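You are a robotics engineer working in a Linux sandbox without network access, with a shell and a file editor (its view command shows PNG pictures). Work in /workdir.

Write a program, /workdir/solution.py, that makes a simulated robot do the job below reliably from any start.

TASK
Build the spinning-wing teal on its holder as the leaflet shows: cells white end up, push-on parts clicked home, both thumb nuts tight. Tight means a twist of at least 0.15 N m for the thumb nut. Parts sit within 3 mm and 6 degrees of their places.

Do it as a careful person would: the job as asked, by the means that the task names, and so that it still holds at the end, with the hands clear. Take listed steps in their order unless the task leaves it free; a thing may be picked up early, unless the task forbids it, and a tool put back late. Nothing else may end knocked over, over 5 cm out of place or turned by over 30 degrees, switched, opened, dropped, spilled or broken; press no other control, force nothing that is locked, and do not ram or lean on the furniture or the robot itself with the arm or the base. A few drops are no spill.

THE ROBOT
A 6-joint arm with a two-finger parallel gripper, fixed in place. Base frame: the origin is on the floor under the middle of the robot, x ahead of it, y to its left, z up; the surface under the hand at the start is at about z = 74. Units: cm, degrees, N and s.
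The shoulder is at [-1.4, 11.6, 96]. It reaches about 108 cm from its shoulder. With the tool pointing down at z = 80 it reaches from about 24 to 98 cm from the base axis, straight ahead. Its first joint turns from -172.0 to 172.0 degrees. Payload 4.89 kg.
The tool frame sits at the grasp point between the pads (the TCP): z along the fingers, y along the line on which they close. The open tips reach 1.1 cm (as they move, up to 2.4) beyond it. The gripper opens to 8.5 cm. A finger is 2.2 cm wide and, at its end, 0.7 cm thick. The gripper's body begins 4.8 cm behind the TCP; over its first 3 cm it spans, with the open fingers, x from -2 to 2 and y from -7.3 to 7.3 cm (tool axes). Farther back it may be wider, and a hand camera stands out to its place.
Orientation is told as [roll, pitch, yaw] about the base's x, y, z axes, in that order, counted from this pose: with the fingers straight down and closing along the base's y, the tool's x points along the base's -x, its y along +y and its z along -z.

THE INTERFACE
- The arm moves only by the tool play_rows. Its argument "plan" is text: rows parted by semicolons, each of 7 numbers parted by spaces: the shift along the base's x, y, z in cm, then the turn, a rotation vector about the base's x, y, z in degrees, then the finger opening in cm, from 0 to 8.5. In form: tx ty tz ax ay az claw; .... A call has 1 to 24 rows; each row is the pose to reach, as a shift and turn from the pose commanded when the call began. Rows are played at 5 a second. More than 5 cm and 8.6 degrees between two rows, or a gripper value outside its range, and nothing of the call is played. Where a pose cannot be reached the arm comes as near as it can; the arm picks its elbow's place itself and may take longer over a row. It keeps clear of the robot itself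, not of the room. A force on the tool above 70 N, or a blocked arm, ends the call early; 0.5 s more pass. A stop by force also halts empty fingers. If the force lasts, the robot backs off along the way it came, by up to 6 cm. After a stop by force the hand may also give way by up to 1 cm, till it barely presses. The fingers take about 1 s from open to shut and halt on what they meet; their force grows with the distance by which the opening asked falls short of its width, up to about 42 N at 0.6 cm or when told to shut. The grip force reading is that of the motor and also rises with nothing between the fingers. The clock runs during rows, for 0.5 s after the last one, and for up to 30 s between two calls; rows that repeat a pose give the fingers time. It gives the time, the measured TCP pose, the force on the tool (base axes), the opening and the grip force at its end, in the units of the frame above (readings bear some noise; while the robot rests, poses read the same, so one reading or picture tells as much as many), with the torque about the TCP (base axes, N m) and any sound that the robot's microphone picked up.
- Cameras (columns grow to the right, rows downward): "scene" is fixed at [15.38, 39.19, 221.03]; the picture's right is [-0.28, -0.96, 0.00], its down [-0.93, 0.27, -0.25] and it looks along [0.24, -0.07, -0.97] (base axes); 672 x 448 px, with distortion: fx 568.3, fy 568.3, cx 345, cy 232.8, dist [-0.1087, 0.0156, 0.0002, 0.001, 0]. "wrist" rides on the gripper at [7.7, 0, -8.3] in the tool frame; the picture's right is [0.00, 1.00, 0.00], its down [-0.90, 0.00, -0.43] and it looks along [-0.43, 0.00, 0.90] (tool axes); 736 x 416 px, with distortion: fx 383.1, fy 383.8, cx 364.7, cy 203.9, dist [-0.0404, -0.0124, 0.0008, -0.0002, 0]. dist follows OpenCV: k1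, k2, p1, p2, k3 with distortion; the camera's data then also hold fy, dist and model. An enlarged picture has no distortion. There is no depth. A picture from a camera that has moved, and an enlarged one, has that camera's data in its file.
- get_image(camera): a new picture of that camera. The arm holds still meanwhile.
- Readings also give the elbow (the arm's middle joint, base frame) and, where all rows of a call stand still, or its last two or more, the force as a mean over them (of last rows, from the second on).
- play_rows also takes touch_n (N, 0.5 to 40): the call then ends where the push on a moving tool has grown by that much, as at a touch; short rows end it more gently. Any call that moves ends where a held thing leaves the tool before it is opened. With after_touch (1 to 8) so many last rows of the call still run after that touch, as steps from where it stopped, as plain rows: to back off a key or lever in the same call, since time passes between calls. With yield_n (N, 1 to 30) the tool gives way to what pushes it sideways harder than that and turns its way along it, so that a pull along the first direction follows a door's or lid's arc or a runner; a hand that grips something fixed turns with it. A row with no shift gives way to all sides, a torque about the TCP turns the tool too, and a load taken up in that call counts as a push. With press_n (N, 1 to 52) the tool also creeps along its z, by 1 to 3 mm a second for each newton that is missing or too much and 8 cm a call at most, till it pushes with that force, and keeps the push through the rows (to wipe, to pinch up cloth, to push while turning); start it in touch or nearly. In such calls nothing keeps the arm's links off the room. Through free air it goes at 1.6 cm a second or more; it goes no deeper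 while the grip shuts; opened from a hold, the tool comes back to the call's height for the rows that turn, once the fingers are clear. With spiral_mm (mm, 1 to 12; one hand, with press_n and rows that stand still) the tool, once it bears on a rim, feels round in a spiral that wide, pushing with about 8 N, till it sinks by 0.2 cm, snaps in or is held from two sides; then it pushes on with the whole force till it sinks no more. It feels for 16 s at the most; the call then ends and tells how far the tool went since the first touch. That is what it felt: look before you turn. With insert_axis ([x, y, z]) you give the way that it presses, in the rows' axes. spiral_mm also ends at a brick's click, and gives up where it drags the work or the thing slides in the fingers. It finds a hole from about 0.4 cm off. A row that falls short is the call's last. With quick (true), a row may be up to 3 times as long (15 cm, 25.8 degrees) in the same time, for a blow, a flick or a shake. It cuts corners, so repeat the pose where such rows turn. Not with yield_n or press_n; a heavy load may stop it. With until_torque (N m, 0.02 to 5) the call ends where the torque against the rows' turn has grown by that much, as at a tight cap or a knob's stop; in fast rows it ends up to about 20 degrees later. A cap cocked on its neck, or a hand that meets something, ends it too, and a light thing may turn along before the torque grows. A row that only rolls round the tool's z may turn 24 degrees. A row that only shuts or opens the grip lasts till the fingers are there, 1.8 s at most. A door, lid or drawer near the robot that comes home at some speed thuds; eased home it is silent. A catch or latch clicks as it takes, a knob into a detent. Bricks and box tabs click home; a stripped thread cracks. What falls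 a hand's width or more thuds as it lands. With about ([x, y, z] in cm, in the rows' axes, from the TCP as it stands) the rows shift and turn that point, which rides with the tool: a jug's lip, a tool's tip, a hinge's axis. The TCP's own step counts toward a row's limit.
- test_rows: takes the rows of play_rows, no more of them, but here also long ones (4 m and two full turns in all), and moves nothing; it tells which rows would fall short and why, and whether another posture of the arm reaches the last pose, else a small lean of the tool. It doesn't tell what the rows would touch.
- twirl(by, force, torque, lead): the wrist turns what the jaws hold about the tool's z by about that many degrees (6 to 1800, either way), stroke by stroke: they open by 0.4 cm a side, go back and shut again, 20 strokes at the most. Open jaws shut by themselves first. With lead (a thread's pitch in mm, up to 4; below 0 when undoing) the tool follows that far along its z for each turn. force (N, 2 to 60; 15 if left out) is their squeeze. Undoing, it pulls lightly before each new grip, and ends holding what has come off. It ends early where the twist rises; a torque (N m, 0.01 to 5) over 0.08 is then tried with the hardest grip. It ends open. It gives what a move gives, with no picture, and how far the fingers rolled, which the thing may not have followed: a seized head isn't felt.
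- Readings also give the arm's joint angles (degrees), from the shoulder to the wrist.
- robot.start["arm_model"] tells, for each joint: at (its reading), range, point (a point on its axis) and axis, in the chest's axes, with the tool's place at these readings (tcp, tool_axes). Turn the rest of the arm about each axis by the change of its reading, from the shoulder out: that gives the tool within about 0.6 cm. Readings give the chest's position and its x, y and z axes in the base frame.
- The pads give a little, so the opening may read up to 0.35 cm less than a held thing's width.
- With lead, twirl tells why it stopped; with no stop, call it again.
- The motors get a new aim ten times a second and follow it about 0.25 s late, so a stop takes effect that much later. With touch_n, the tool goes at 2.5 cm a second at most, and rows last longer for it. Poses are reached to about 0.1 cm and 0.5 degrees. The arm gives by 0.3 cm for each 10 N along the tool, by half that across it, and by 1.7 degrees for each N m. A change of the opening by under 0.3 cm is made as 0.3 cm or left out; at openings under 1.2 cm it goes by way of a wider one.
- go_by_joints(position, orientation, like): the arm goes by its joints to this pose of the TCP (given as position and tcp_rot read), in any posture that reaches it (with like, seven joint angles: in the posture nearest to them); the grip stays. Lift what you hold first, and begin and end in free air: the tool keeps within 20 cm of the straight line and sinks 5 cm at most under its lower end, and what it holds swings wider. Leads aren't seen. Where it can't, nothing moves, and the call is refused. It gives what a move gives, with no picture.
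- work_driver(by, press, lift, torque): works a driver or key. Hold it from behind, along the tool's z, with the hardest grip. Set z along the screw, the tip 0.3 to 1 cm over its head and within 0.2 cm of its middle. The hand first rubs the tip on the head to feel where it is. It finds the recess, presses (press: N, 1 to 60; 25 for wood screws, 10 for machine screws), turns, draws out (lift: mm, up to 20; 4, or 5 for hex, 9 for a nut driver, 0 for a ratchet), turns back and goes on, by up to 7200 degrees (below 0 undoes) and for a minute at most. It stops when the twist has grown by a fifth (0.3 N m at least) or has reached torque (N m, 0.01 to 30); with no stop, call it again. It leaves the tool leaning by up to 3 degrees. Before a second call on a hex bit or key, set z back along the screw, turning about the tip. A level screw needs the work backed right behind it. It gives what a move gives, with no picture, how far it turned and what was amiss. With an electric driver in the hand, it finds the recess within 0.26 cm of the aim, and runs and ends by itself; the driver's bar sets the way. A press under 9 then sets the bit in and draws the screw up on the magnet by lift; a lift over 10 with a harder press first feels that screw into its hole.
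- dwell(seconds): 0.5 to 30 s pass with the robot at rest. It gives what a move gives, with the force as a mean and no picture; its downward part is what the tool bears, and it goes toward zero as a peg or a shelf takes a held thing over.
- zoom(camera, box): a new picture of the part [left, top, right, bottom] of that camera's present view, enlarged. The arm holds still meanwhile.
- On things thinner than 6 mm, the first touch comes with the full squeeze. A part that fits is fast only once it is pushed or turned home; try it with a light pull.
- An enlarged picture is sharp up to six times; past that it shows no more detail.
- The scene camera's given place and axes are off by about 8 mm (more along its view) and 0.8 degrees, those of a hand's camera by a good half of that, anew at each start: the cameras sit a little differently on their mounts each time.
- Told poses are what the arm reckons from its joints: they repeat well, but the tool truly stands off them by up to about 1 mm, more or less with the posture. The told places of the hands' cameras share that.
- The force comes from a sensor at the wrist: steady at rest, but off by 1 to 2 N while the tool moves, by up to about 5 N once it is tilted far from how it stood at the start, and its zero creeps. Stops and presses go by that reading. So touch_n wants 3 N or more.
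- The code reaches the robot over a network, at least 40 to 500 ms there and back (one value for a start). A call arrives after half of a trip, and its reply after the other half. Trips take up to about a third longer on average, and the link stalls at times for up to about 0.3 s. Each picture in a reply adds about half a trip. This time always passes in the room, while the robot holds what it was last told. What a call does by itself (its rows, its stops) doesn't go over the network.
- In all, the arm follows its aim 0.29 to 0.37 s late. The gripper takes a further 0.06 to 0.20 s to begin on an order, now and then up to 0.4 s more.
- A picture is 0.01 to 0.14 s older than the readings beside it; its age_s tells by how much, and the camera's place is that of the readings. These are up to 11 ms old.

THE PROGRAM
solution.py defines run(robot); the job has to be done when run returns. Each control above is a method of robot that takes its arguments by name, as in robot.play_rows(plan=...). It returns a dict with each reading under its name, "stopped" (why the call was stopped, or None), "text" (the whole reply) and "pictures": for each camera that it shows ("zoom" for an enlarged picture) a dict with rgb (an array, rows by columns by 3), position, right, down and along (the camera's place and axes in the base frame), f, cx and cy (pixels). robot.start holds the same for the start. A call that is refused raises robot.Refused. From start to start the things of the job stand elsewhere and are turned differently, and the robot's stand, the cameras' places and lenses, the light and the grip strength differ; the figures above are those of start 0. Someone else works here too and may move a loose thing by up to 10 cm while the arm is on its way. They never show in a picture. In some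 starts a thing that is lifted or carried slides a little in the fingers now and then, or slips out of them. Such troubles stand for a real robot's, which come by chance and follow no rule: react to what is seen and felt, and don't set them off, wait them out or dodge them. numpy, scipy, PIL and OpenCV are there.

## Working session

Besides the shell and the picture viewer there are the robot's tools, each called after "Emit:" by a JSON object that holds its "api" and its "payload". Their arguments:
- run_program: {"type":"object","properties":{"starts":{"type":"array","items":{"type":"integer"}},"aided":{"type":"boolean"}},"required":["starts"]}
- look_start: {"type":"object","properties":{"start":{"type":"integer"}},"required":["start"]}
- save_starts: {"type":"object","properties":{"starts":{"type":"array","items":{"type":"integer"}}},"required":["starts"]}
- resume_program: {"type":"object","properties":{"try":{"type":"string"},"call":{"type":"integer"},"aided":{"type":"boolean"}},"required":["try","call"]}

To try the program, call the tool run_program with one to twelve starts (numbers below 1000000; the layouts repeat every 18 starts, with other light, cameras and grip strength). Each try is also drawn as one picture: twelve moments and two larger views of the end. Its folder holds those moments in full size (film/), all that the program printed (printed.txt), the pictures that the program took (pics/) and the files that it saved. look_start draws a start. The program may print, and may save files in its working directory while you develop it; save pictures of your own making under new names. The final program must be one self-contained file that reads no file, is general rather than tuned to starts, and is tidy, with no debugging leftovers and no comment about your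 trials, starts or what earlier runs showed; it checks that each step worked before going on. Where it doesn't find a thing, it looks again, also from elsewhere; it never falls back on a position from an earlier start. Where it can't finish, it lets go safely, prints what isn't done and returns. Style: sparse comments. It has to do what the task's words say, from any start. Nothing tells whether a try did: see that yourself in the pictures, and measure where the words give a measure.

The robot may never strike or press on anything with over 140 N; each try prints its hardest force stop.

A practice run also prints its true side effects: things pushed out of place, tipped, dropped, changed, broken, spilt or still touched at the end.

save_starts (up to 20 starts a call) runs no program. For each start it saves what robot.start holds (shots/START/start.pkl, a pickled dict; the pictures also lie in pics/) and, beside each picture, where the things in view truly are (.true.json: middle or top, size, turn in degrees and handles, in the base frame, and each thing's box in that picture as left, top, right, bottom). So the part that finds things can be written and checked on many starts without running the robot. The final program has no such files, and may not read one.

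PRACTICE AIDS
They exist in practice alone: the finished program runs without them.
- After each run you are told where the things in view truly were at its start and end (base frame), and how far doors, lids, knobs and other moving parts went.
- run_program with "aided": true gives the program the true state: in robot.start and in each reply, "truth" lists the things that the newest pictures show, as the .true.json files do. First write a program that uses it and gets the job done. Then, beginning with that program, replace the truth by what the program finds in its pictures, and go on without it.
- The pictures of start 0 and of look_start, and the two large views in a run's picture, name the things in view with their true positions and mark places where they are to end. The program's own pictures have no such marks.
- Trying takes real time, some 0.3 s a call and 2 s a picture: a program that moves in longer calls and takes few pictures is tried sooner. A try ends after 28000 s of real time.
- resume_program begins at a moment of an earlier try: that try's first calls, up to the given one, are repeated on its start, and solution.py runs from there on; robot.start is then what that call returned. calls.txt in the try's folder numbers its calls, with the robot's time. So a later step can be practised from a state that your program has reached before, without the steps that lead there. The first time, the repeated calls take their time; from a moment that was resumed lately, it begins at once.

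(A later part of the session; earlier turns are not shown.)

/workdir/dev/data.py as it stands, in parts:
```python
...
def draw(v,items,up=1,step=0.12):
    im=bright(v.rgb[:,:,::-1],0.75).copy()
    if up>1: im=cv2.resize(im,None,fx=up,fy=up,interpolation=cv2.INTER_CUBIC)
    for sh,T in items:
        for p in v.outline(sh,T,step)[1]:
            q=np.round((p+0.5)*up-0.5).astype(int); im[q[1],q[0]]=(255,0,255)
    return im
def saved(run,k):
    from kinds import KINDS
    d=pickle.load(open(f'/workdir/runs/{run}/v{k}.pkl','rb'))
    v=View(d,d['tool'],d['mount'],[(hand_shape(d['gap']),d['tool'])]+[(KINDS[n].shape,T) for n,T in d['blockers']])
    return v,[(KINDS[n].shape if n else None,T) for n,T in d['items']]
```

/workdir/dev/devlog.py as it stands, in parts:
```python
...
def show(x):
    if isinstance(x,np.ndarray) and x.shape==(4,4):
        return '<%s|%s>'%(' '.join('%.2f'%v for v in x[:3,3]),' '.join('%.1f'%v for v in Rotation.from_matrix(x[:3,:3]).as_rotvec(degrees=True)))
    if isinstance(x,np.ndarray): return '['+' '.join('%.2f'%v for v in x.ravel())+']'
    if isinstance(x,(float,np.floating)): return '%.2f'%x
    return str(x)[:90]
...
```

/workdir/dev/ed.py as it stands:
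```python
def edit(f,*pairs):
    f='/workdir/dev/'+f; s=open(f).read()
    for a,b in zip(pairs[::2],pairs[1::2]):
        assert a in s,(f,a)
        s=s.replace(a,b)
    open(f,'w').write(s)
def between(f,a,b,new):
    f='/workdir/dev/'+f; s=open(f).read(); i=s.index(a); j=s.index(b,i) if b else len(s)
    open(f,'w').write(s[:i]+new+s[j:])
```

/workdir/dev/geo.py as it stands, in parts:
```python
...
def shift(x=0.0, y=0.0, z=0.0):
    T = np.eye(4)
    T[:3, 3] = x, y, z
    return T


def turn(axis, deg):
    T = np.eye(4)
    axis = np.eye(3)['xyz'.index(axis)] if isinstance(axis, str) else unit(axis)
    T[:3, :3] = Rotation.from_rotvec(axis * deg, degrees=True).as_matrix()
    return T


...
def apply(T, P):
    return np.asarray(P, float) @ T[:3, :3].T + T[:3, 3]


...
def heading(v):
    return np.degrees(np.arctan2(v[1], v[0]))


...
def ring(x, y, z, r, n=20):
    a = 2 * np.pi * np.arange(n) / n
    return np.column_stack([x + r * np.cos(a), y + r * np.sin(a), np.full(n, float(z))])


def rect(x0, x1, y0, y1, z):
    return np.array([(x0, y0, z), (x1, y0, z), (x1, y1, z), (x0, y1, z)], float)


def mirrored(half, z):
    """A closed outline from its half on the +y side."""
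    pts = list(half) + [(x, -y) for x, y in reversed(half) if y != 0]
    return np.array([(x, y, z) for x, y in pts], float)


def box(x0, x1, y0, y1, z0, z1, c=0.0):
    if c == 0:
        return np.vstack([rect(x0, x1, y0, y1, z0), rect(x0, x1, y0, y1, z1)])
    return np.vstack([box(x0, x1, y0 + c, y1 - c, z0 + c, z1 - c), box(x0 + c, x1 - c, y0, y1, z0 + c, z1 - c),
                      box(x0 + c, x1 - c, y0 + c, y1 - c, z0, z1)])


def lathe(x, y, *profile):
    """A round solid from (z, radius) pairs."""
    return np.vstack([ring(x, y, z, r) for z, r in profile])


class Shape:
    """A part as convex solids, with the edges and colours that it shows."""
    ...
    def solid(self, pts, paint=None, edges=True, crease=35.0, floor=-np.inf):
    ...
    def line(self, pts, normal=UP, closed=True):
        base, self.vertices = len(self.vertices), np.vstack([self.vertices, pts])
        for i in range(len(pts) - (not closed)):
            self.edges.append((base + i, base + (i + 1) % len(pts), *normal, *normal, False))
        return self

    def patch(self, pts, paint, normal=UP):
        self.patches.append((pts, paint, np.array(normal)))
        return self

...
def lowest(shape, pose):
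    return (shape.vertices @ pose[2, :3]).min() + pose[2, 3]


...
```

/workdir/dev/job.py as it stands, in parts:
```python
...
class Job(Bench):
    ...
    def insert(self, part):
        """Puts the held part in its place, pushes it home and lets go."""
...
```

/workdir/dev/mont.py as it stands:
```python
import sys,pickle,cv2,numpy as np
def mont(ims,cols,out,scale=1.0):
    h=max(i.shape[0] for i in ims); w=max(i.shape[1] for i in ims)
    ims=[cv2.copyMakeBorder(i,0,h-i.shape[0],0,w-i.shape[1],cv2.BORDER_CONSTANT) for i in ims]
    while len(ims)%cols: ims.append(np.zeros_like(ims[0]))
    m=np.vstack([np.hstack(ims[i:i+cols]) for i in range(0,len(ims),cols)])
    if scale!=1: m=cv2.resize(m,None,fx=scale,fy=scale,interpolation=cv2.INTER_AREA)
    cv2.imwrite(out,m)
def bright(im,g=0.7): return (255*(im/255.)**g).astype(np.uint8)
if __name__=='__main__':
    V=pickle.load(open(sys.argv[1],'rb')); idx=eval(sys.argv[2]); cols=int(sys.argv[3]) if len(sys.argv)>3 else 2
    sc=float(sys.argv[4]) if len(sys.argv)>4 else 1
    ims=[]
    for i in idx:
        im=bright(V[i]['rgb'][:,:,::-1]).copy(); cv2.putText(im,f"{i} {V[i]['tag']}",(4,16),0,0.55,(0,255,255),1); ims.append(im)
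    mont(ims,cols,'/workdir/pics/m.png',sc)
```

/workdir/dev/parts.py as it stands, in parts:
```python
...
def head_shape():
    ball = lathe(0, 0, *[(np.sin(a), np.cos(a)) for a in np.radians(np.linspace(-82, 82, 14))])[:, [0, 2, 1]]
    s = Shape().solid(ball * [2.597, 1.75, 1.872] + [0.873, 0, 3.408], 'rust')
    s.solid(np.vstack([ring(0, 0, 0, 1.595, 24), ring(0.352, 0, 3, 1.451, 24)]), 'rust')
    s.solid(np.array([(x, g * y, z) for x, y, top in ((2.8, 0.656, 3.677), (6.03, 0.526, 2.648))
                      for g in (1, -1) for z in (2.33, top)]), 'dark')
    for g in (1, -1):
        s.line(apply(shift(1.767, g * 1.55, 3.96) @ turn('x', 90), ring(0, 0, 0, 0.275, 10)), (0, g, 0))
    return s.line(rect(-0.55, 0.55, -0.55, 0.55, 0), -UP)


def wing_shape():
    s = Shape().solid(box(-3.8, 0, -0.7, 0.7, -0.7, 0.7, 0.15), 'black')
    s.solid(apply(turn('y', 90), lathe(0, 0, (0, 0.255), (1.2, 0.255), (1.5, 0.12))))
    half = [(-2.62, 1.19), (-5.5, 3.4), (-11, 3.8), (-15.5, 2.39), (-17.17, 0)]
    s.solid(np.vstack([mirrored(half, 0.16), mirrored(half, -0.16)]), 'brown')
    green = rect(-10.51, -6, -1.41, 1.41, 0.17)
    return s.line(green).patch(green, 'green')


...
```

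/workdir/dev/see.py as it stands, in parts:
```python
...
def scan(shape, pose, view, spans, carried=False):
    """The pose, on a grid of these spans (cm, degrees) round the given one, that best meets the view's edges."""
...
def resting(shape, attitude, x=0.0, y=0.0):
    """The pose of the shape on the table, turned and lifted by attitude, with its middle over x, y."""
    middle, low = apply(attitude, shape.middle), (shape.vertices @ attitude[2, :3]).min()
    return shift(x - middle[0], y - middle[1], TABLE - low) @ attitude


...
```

View /workdir/pics/m.png

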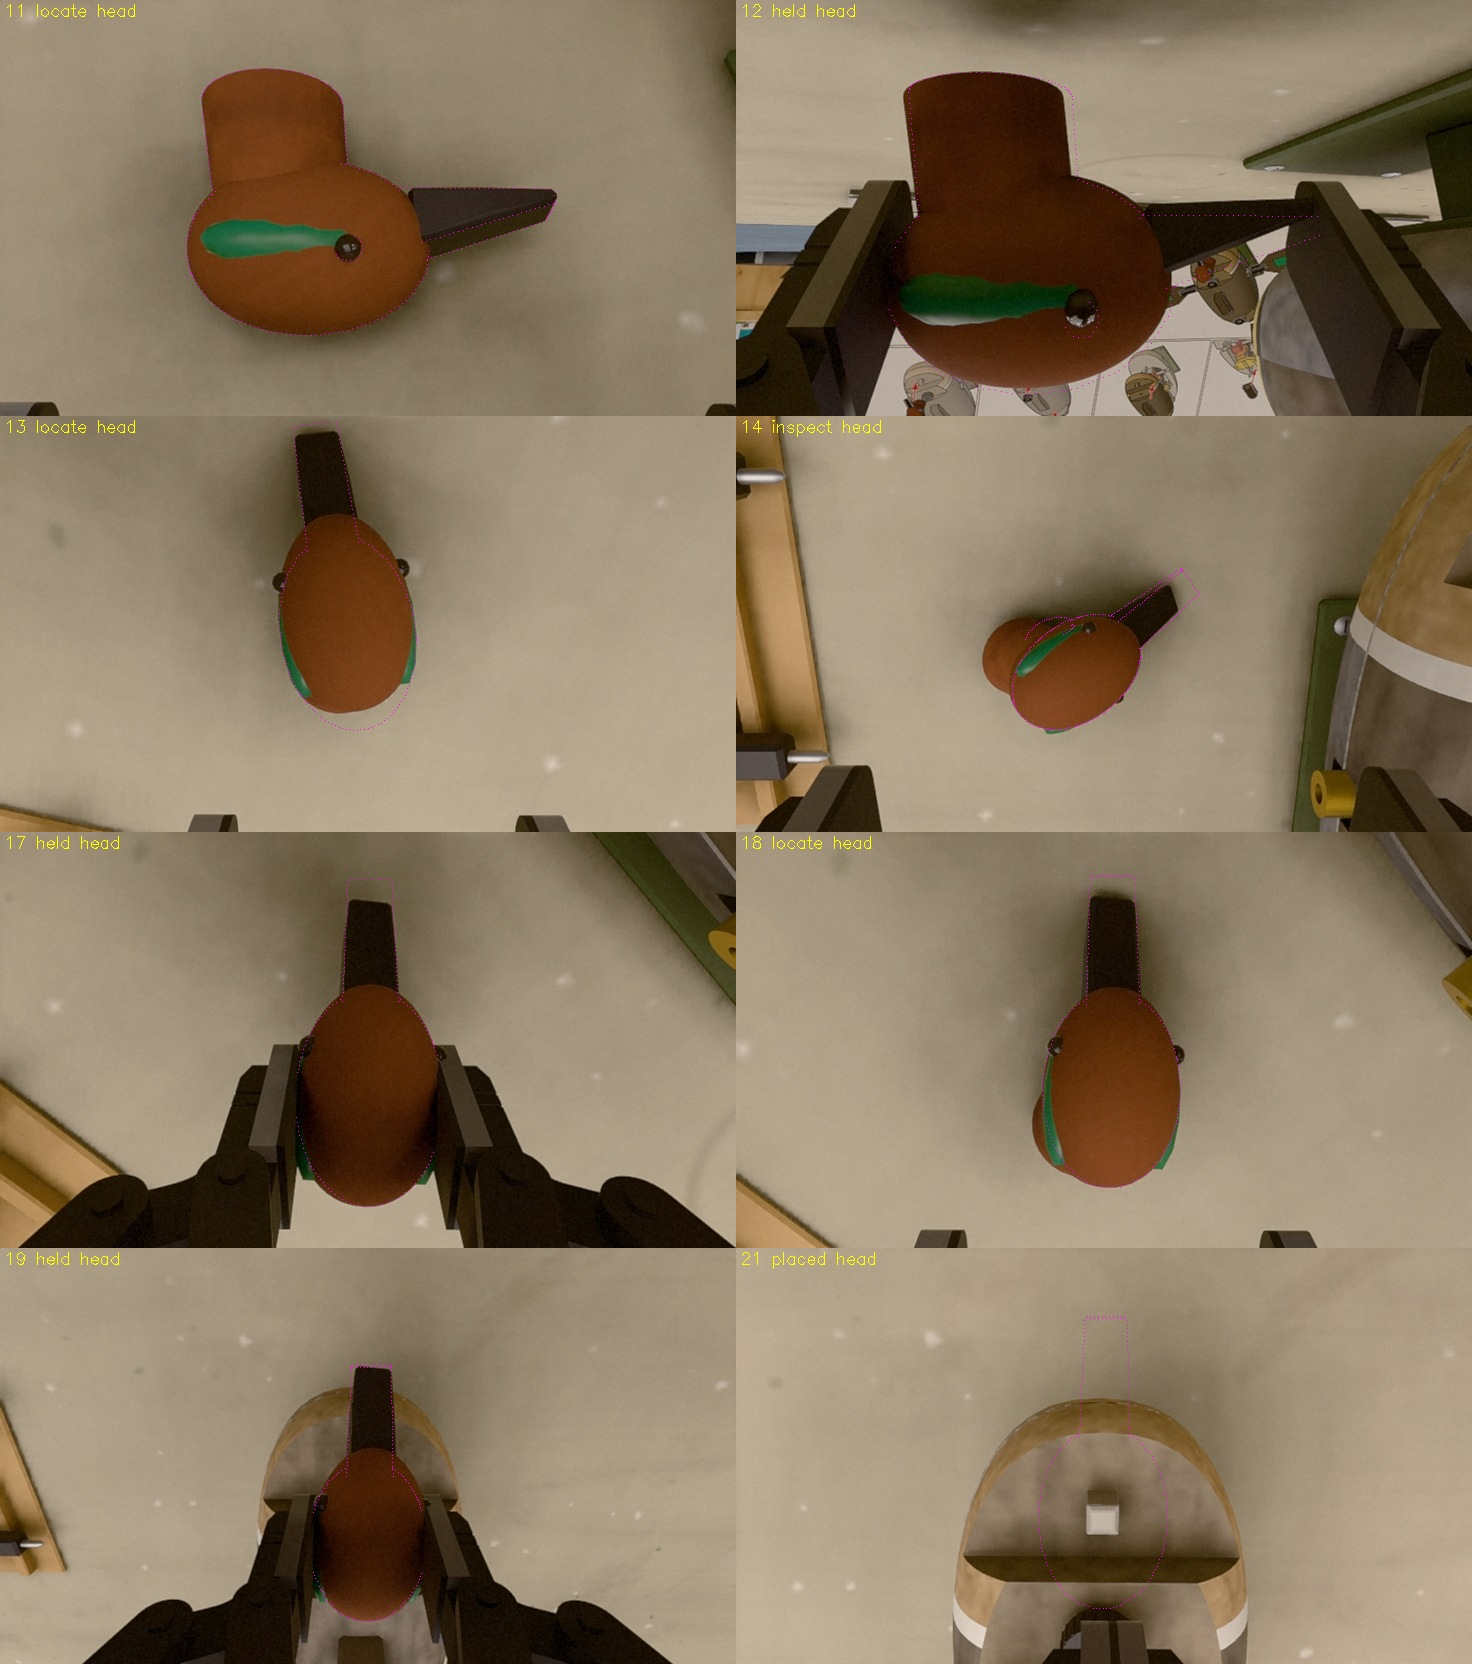

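```bash
cd /workdir; cat > /tmp/a.py <<'E'
import sys; sys.path.insert(0,'/workdir/dev')
from data import *; from kinds import *; from devlog import show
H=KINDS['head'].shape; ims=[]
v,it=saved('024_start0',12); v.blockers=v.blockers[:1]; g=inv(v.tool)@it[0][1]
c=shift(*apply(g,H.middle))
for sl in ((0.3,0.2,0.2,4,5,4),(0.5,0.3,0.5,6,10,6)):
    p,s=fit(H,g,[v],sl,ROUGH[1:]+FINE,True); print(s,show(inv(c)@p@inv(g)@c),show(inv(g)@p))
ims.append(draw(v,[(H,v.tool@p)]))
for k in (14,15,18):
    v,it=saved('024_start0',k); v.blockers=v.blockers[:1]; T=it[0][1]; m=apply(T,H.middle)
    r=resting(H,turn('z',heading(T[:3,0]))@turn('y',27.7),m[0],m[1]); r=scan(H,r,v,(1.5,1.5,0,0,0,14)); p,s=fit(H,r,[v],LEANING,ROUGH[2:]+FINE)
    print(k,s,show(turn('z',-heading(p[:3,0]))@p),lowest(H,p))
    if k==14: ims.append(draw(v,[(H,p)]))
for k in (22,28):
    v,it=saved('024_start0',k); ims.append(draw(v,it))
mont(ims,2,'/workdir/pics/m.png',1)
E
python3 /tmp/a.py
```

```text
0.8833093856091608 <0.01 -0.06 0.17|1.5 -3.4 -2.4> <-0.19 -0.29 -0.01|-3.4 2.8 0.6>
0.8879725358734094 <0.01 -0.06 0.17|1.5 -3.4 -2.4> <-0.19 -0.30 -0.01|-3.4 2.8 0.5>
14 0.5345767082420929 <-22.37 -52.62 74.65|1.6 26.6 -0.4> 73.9346885244628
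15 0.4892247615108708 <-21.75 -52.96 74.63|-1.3 25.9 0.3> 73.93115764395446
18 0.5679933676131005 <-36.40 -45.09 74.61|1.2 25.4 -0.3> 73.92593190167841
```

View /workdir/pics/m.png

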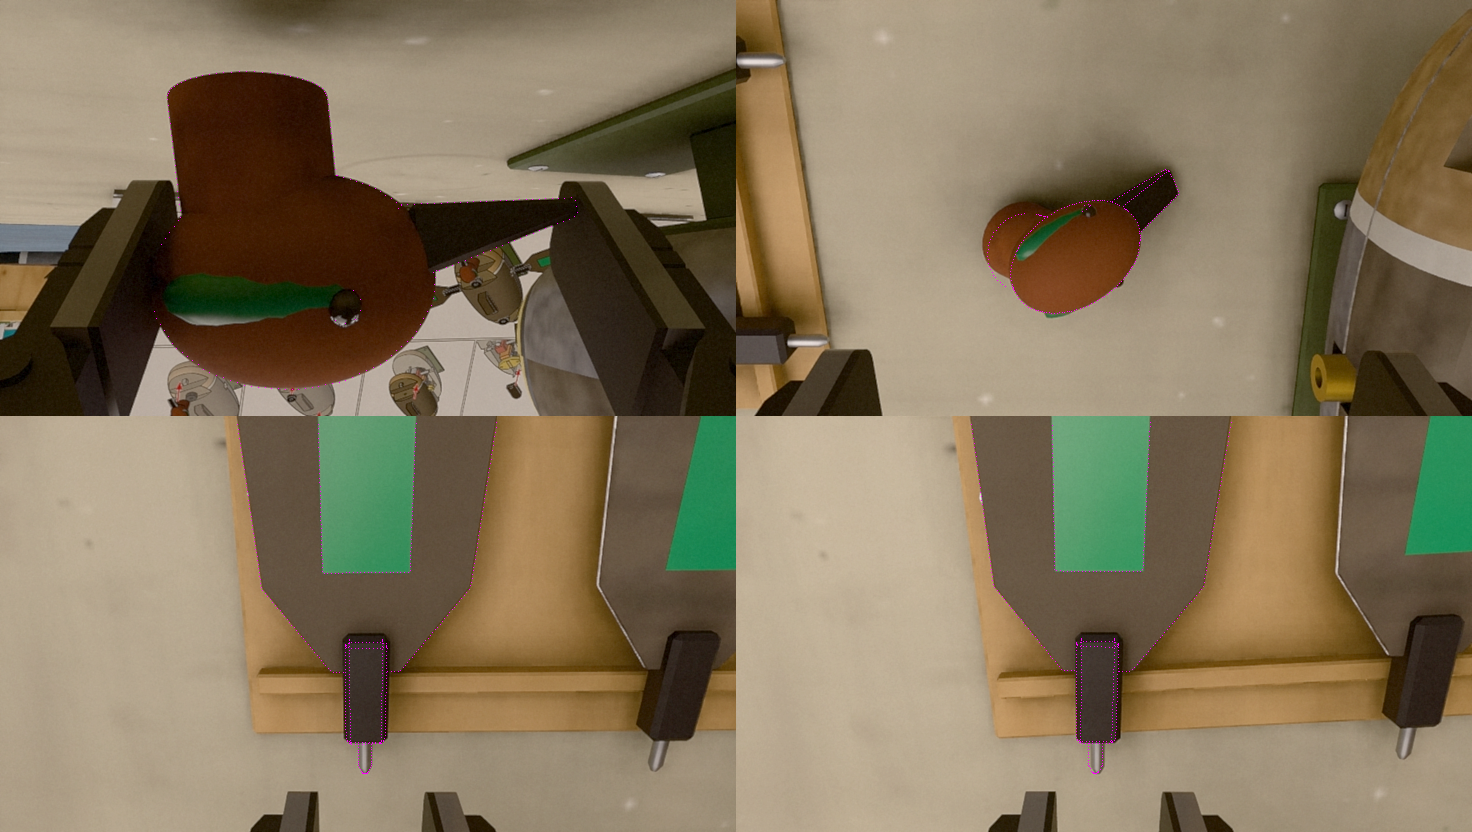

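```bash
cd /workdir; cat > /tmp/a.py <<'E'
import sys; sys.path.insert(0,'/workdir/dev')
from data import *; from kinds import *; from devlog import show
H=KINDS['head'].shape; ims=[]
for k in (13,14,15,18):
    v,it=saved('024_start0',k); v.blockers=v.blockers[:1]; T=it[0][1]; m=apply(T,H.middle); out=[]
    for pitch in (0,10,20,28,35,42,50):
        r=resting(H,turn('z',heading(T[:3,0]))@turn('y',pitch),m[0],m[1]); r=scan(H,r,v,(1.5,1.5,0,0,0,14)); p,s=fit(H,r,[v],(1.5,1.5,0.5,8,8,20),ROUGH[1:]+FINE)
        out.append((s,p))
    s,p=max(out,key=first); print(k,[round(o[0],2) for o in out],show(turn('z',-heading(p[:3,0]))@p),round(lowest(H,p),2))
    ims.append(draw(v,[(H,p)]))
def wing(w=0.8,h=0.8,L=4.0,c=0.15,t=0.16):
    s = Shape().solid(box(-L, 0, -w,w,-h,h,c), 'black')
    s.solid(apply(turn('y', 90), lathe(0, 0, (0, 0.255), (1.2, 0.255), (1.5, 0.12))))
    half = [(-2.62, 1.19), (-5.5, 3.4), (-11, 3.8), (-15.5, 2.39), (-17.17, 0)]
    s.solid(np.vstack([mirrored(half, t), mirrored(half, -t)]), 'brown')
    green = rect(-10.51, -6, -1.41, 1.41, t+0.01)
    return s.line(green).patch(green, 'green')
V=[saved('024_start0',k) for k in (22,28)]
for kw in (dict(w=0.7,h=0.7,L=3.8),dict(),dict(h=0.7),dict(h=0.6),dict(L=3.9),dict(L=4.1),dict(c=0.2),dict(c=0.25)):
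    S=wing(**kw); r=[]
    for v,it in V:
        v.blockers=v.blockers[:1]; p,s=fit(S,it[0][1],[v],FLAT); r+=[round(s,2),round(p[2,3],2)]
    print(kw,r)
mont(ims,2,'/workdir/pics/m.png',1)
E
python3 /tmp/a.py
```

```text
13 [np.float64(0.63), np.float64(0.66), np.float64(0.6), np.float64(0.59), np.float64(0.6), np.float64(0.36), np.float64(0.34)] <-19.35 -53.25 73.79|1.8 3.6 -0.1> 73.68
14 [np.float64(0.47), np.float64(0.47), np.float64(0.55), np.float64(0.75), np.float64(0.55), np.float64(0.4), np.float64(0.23)] <-20.68 -52.72 74.65|9.9 26.1 -2.3> 73.9
15 [np.float64(0.6), np.float64(0.57), np.float64(0.59), np.float64(0.6), np.float64(0.54), np.float64(0.44), np.float64(0.26)] <-23.37 -51.58 73.79|2.7 0.4 -0.0> 73.71
18 [np.float64(0.64), np.float64(0.61), np.float64(0.58), np.float64(0.58), np.float64(0.51), np.float64(0.46), np.float64(0.4)] <-36.44 -43.73 74.07|5.0 -0.9 0.0> 73.93
{'w': 0.7, 'h': 0.7, 'L': 3.8} [np.float64(0.75), np.float64(75.92), np.float64(0.74), np.float64(75.86)]
{} [np.float64(0.8), np.float64(75.91), np.float64(0.81), np.float64(75.87)]
{'h': 0.7} [np.float64(0.83), np.float64(75.92), np.float64(0.84), np.float64(75.87)]
{'h': 0.6} [np.float64(0.84), np.float64(75.93), np.float64(0.85), np.float64(75.88)]
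{'L': 3.9} [np.float64(0.75), np.float64(75.91), np.float64(0.76), np.float64(75.87)]
{'L': 4.1} [np.float64(0.76), np.float64(75.91), np.float64(0.75), np.float64(75.87)]
{'c': 0.2} [np.float64(0.9), np.float64(75.92), np.float64(0.93), np.float64(75.87)]
{'c': 0.25} [np.float64(0.76), np.float64(75.92), np.float64(0.76), np.float64(75.88)]
```

View /workdir/pics/m.png

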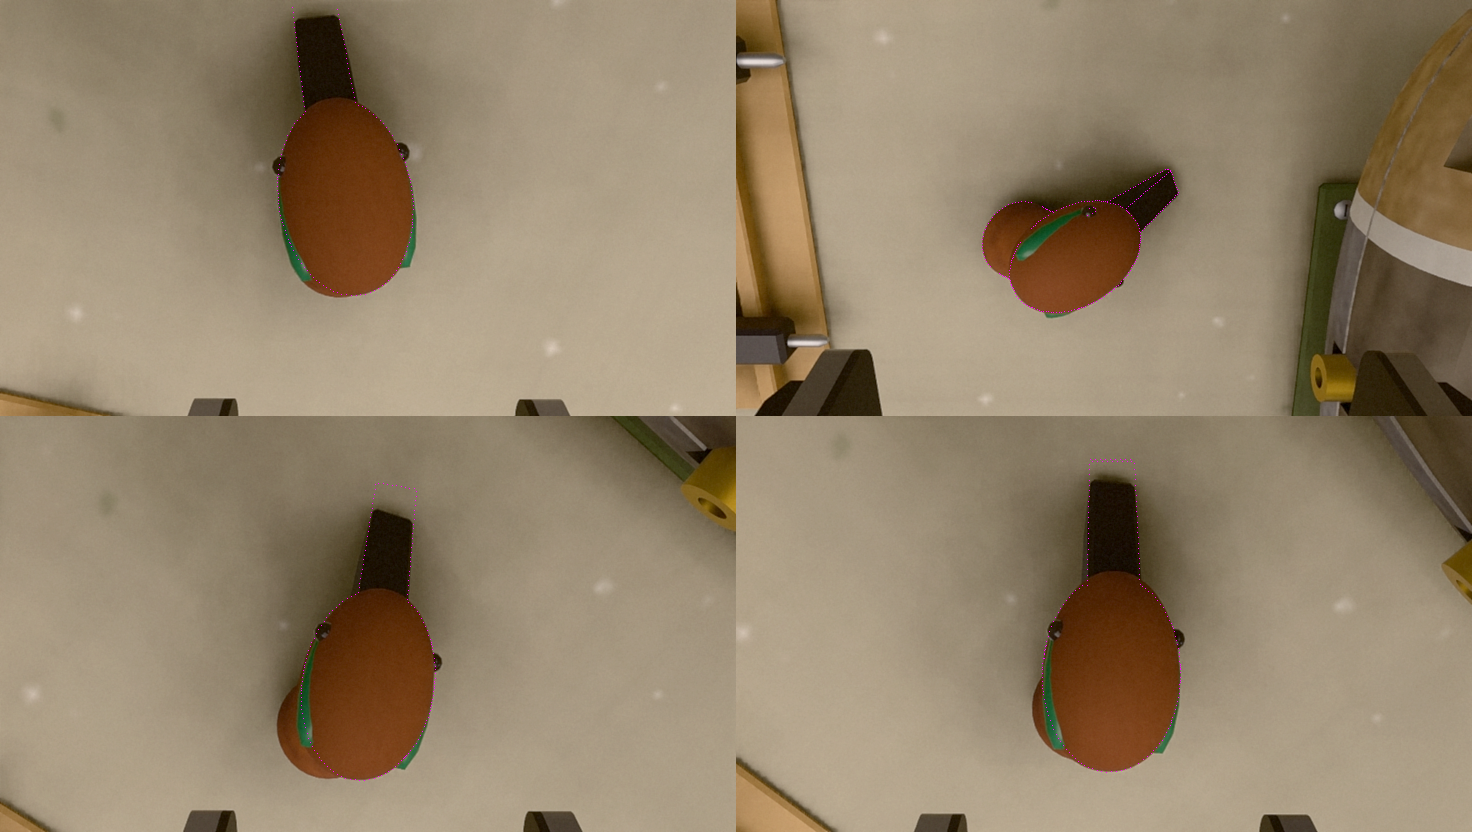

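```bash
cd /workdir
python3 - <<'E'
import sys; sys.path.insert(0,'/workdir/dev')
from ed import *
edit('parts.py','''        s.line(apply(shift(1.767, g * 1.55, 3.96) @ turn('x', 90), ring(0, 0, 0, 0.275, 10)), (0, g, 0))''','''        s.solid(ball[::3] * 0.285 + [1.767, g * 1.6, 3.96], crease=60)''',
"box(-3.8, 0, -0.7, 0.7, -0.7, 0.7, 0.15)","box(-4, 0, -0.8, 0.8, -0.8, 0.8, 0.2)")
E
cat > /tmp/a.py <<'E'
import sys; sys.path.insert(0,'/workdir/dev')
from data import *; from kinds import *; from devlog import show
from scipy.optimize import least_squares
H=KINDS['head'].shape
# eye: triangulate from fitted views
V=[]
for k,sl,pitch in ((11,None,None),(12,None,None),(14,1,28)):
    v,it=saved('024_start0',k); v.blockers=v.blockers[:1]; T=it[0][1]; m=apply(T,H.middle)
    if pitch: T=scan(H,resting(H,turn('z',heading(T[:3,0]))@turn('x',10)@turn('y',26),m[0],m[1]),v,(1.5,1.5,0,0,0,14))
    p,s=fit(H,T,[v],(1.5,1.5,0.5,8,8,20),ROUGH[1:]+FINE); print(k,s,show(turn('z',-heading(p[:3,0]))@p),lowest(H,p)); V.append((v,p))
for k in (13,15,18):
    v,it=saved('024_start0',k); v.blockers=v.blockers[:1]; T=it[0][1]; m=apply(T,H.middle); out=[]
    for roll,pitch in ((0,0),(10,26),(-10,26),(0,27)):
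        r=resting(H,turn('z',heading(T[:3,0]))@turn('x',roll)@turn('y',pitch),m[0],m[1]); r=scan(H,r,v,(1.5,1.5,0,0,0,14)); p,s=fit(H,r,[v],LEANING,ROUGH[2:]+FINE)
        out.append((s,p))
    s,p=max(out,key=first); print(k,[round(float(o[0]),2) for o in out],show(turn('z',-heading(p[:3,0]))@p),round(lowest(H,p),2)); V.append((v,p))
mont([draw(v,[(H,p)],step=0.07) for v,p in V],2,'/workdir/pics/m.png',1)
E
python3 /tmp/a.py
```

```text
11 0.8748404961450991 <17.83 -50.70 75.54|90.9 -2.7 2.7> 73.70201714834602
12 0.8904896037131598 <-13.08 -56.07 75.92|-0.5 2.6 0.0> 75.85023697459614
14 0.7316128932539935 <-20.67 -52.72 74.65|9.9 26.2 -2.3> 73.90151256069244
13 [0.54, 0.56, 0.38, 0.55] <-21.78 -52.26 74.67|9.7 26.2 -2.3> 73.93
15 [0.54, 0.53, 0.44, 0.44] <-23.36 -51.61 73.87|1.2 -1.0 0.0> 73.83
18 [0.56, 0.5, 0.46, 0.48] <-36.80 -43.70 74.05|1.7 0.7 -0.0> 74.0
```

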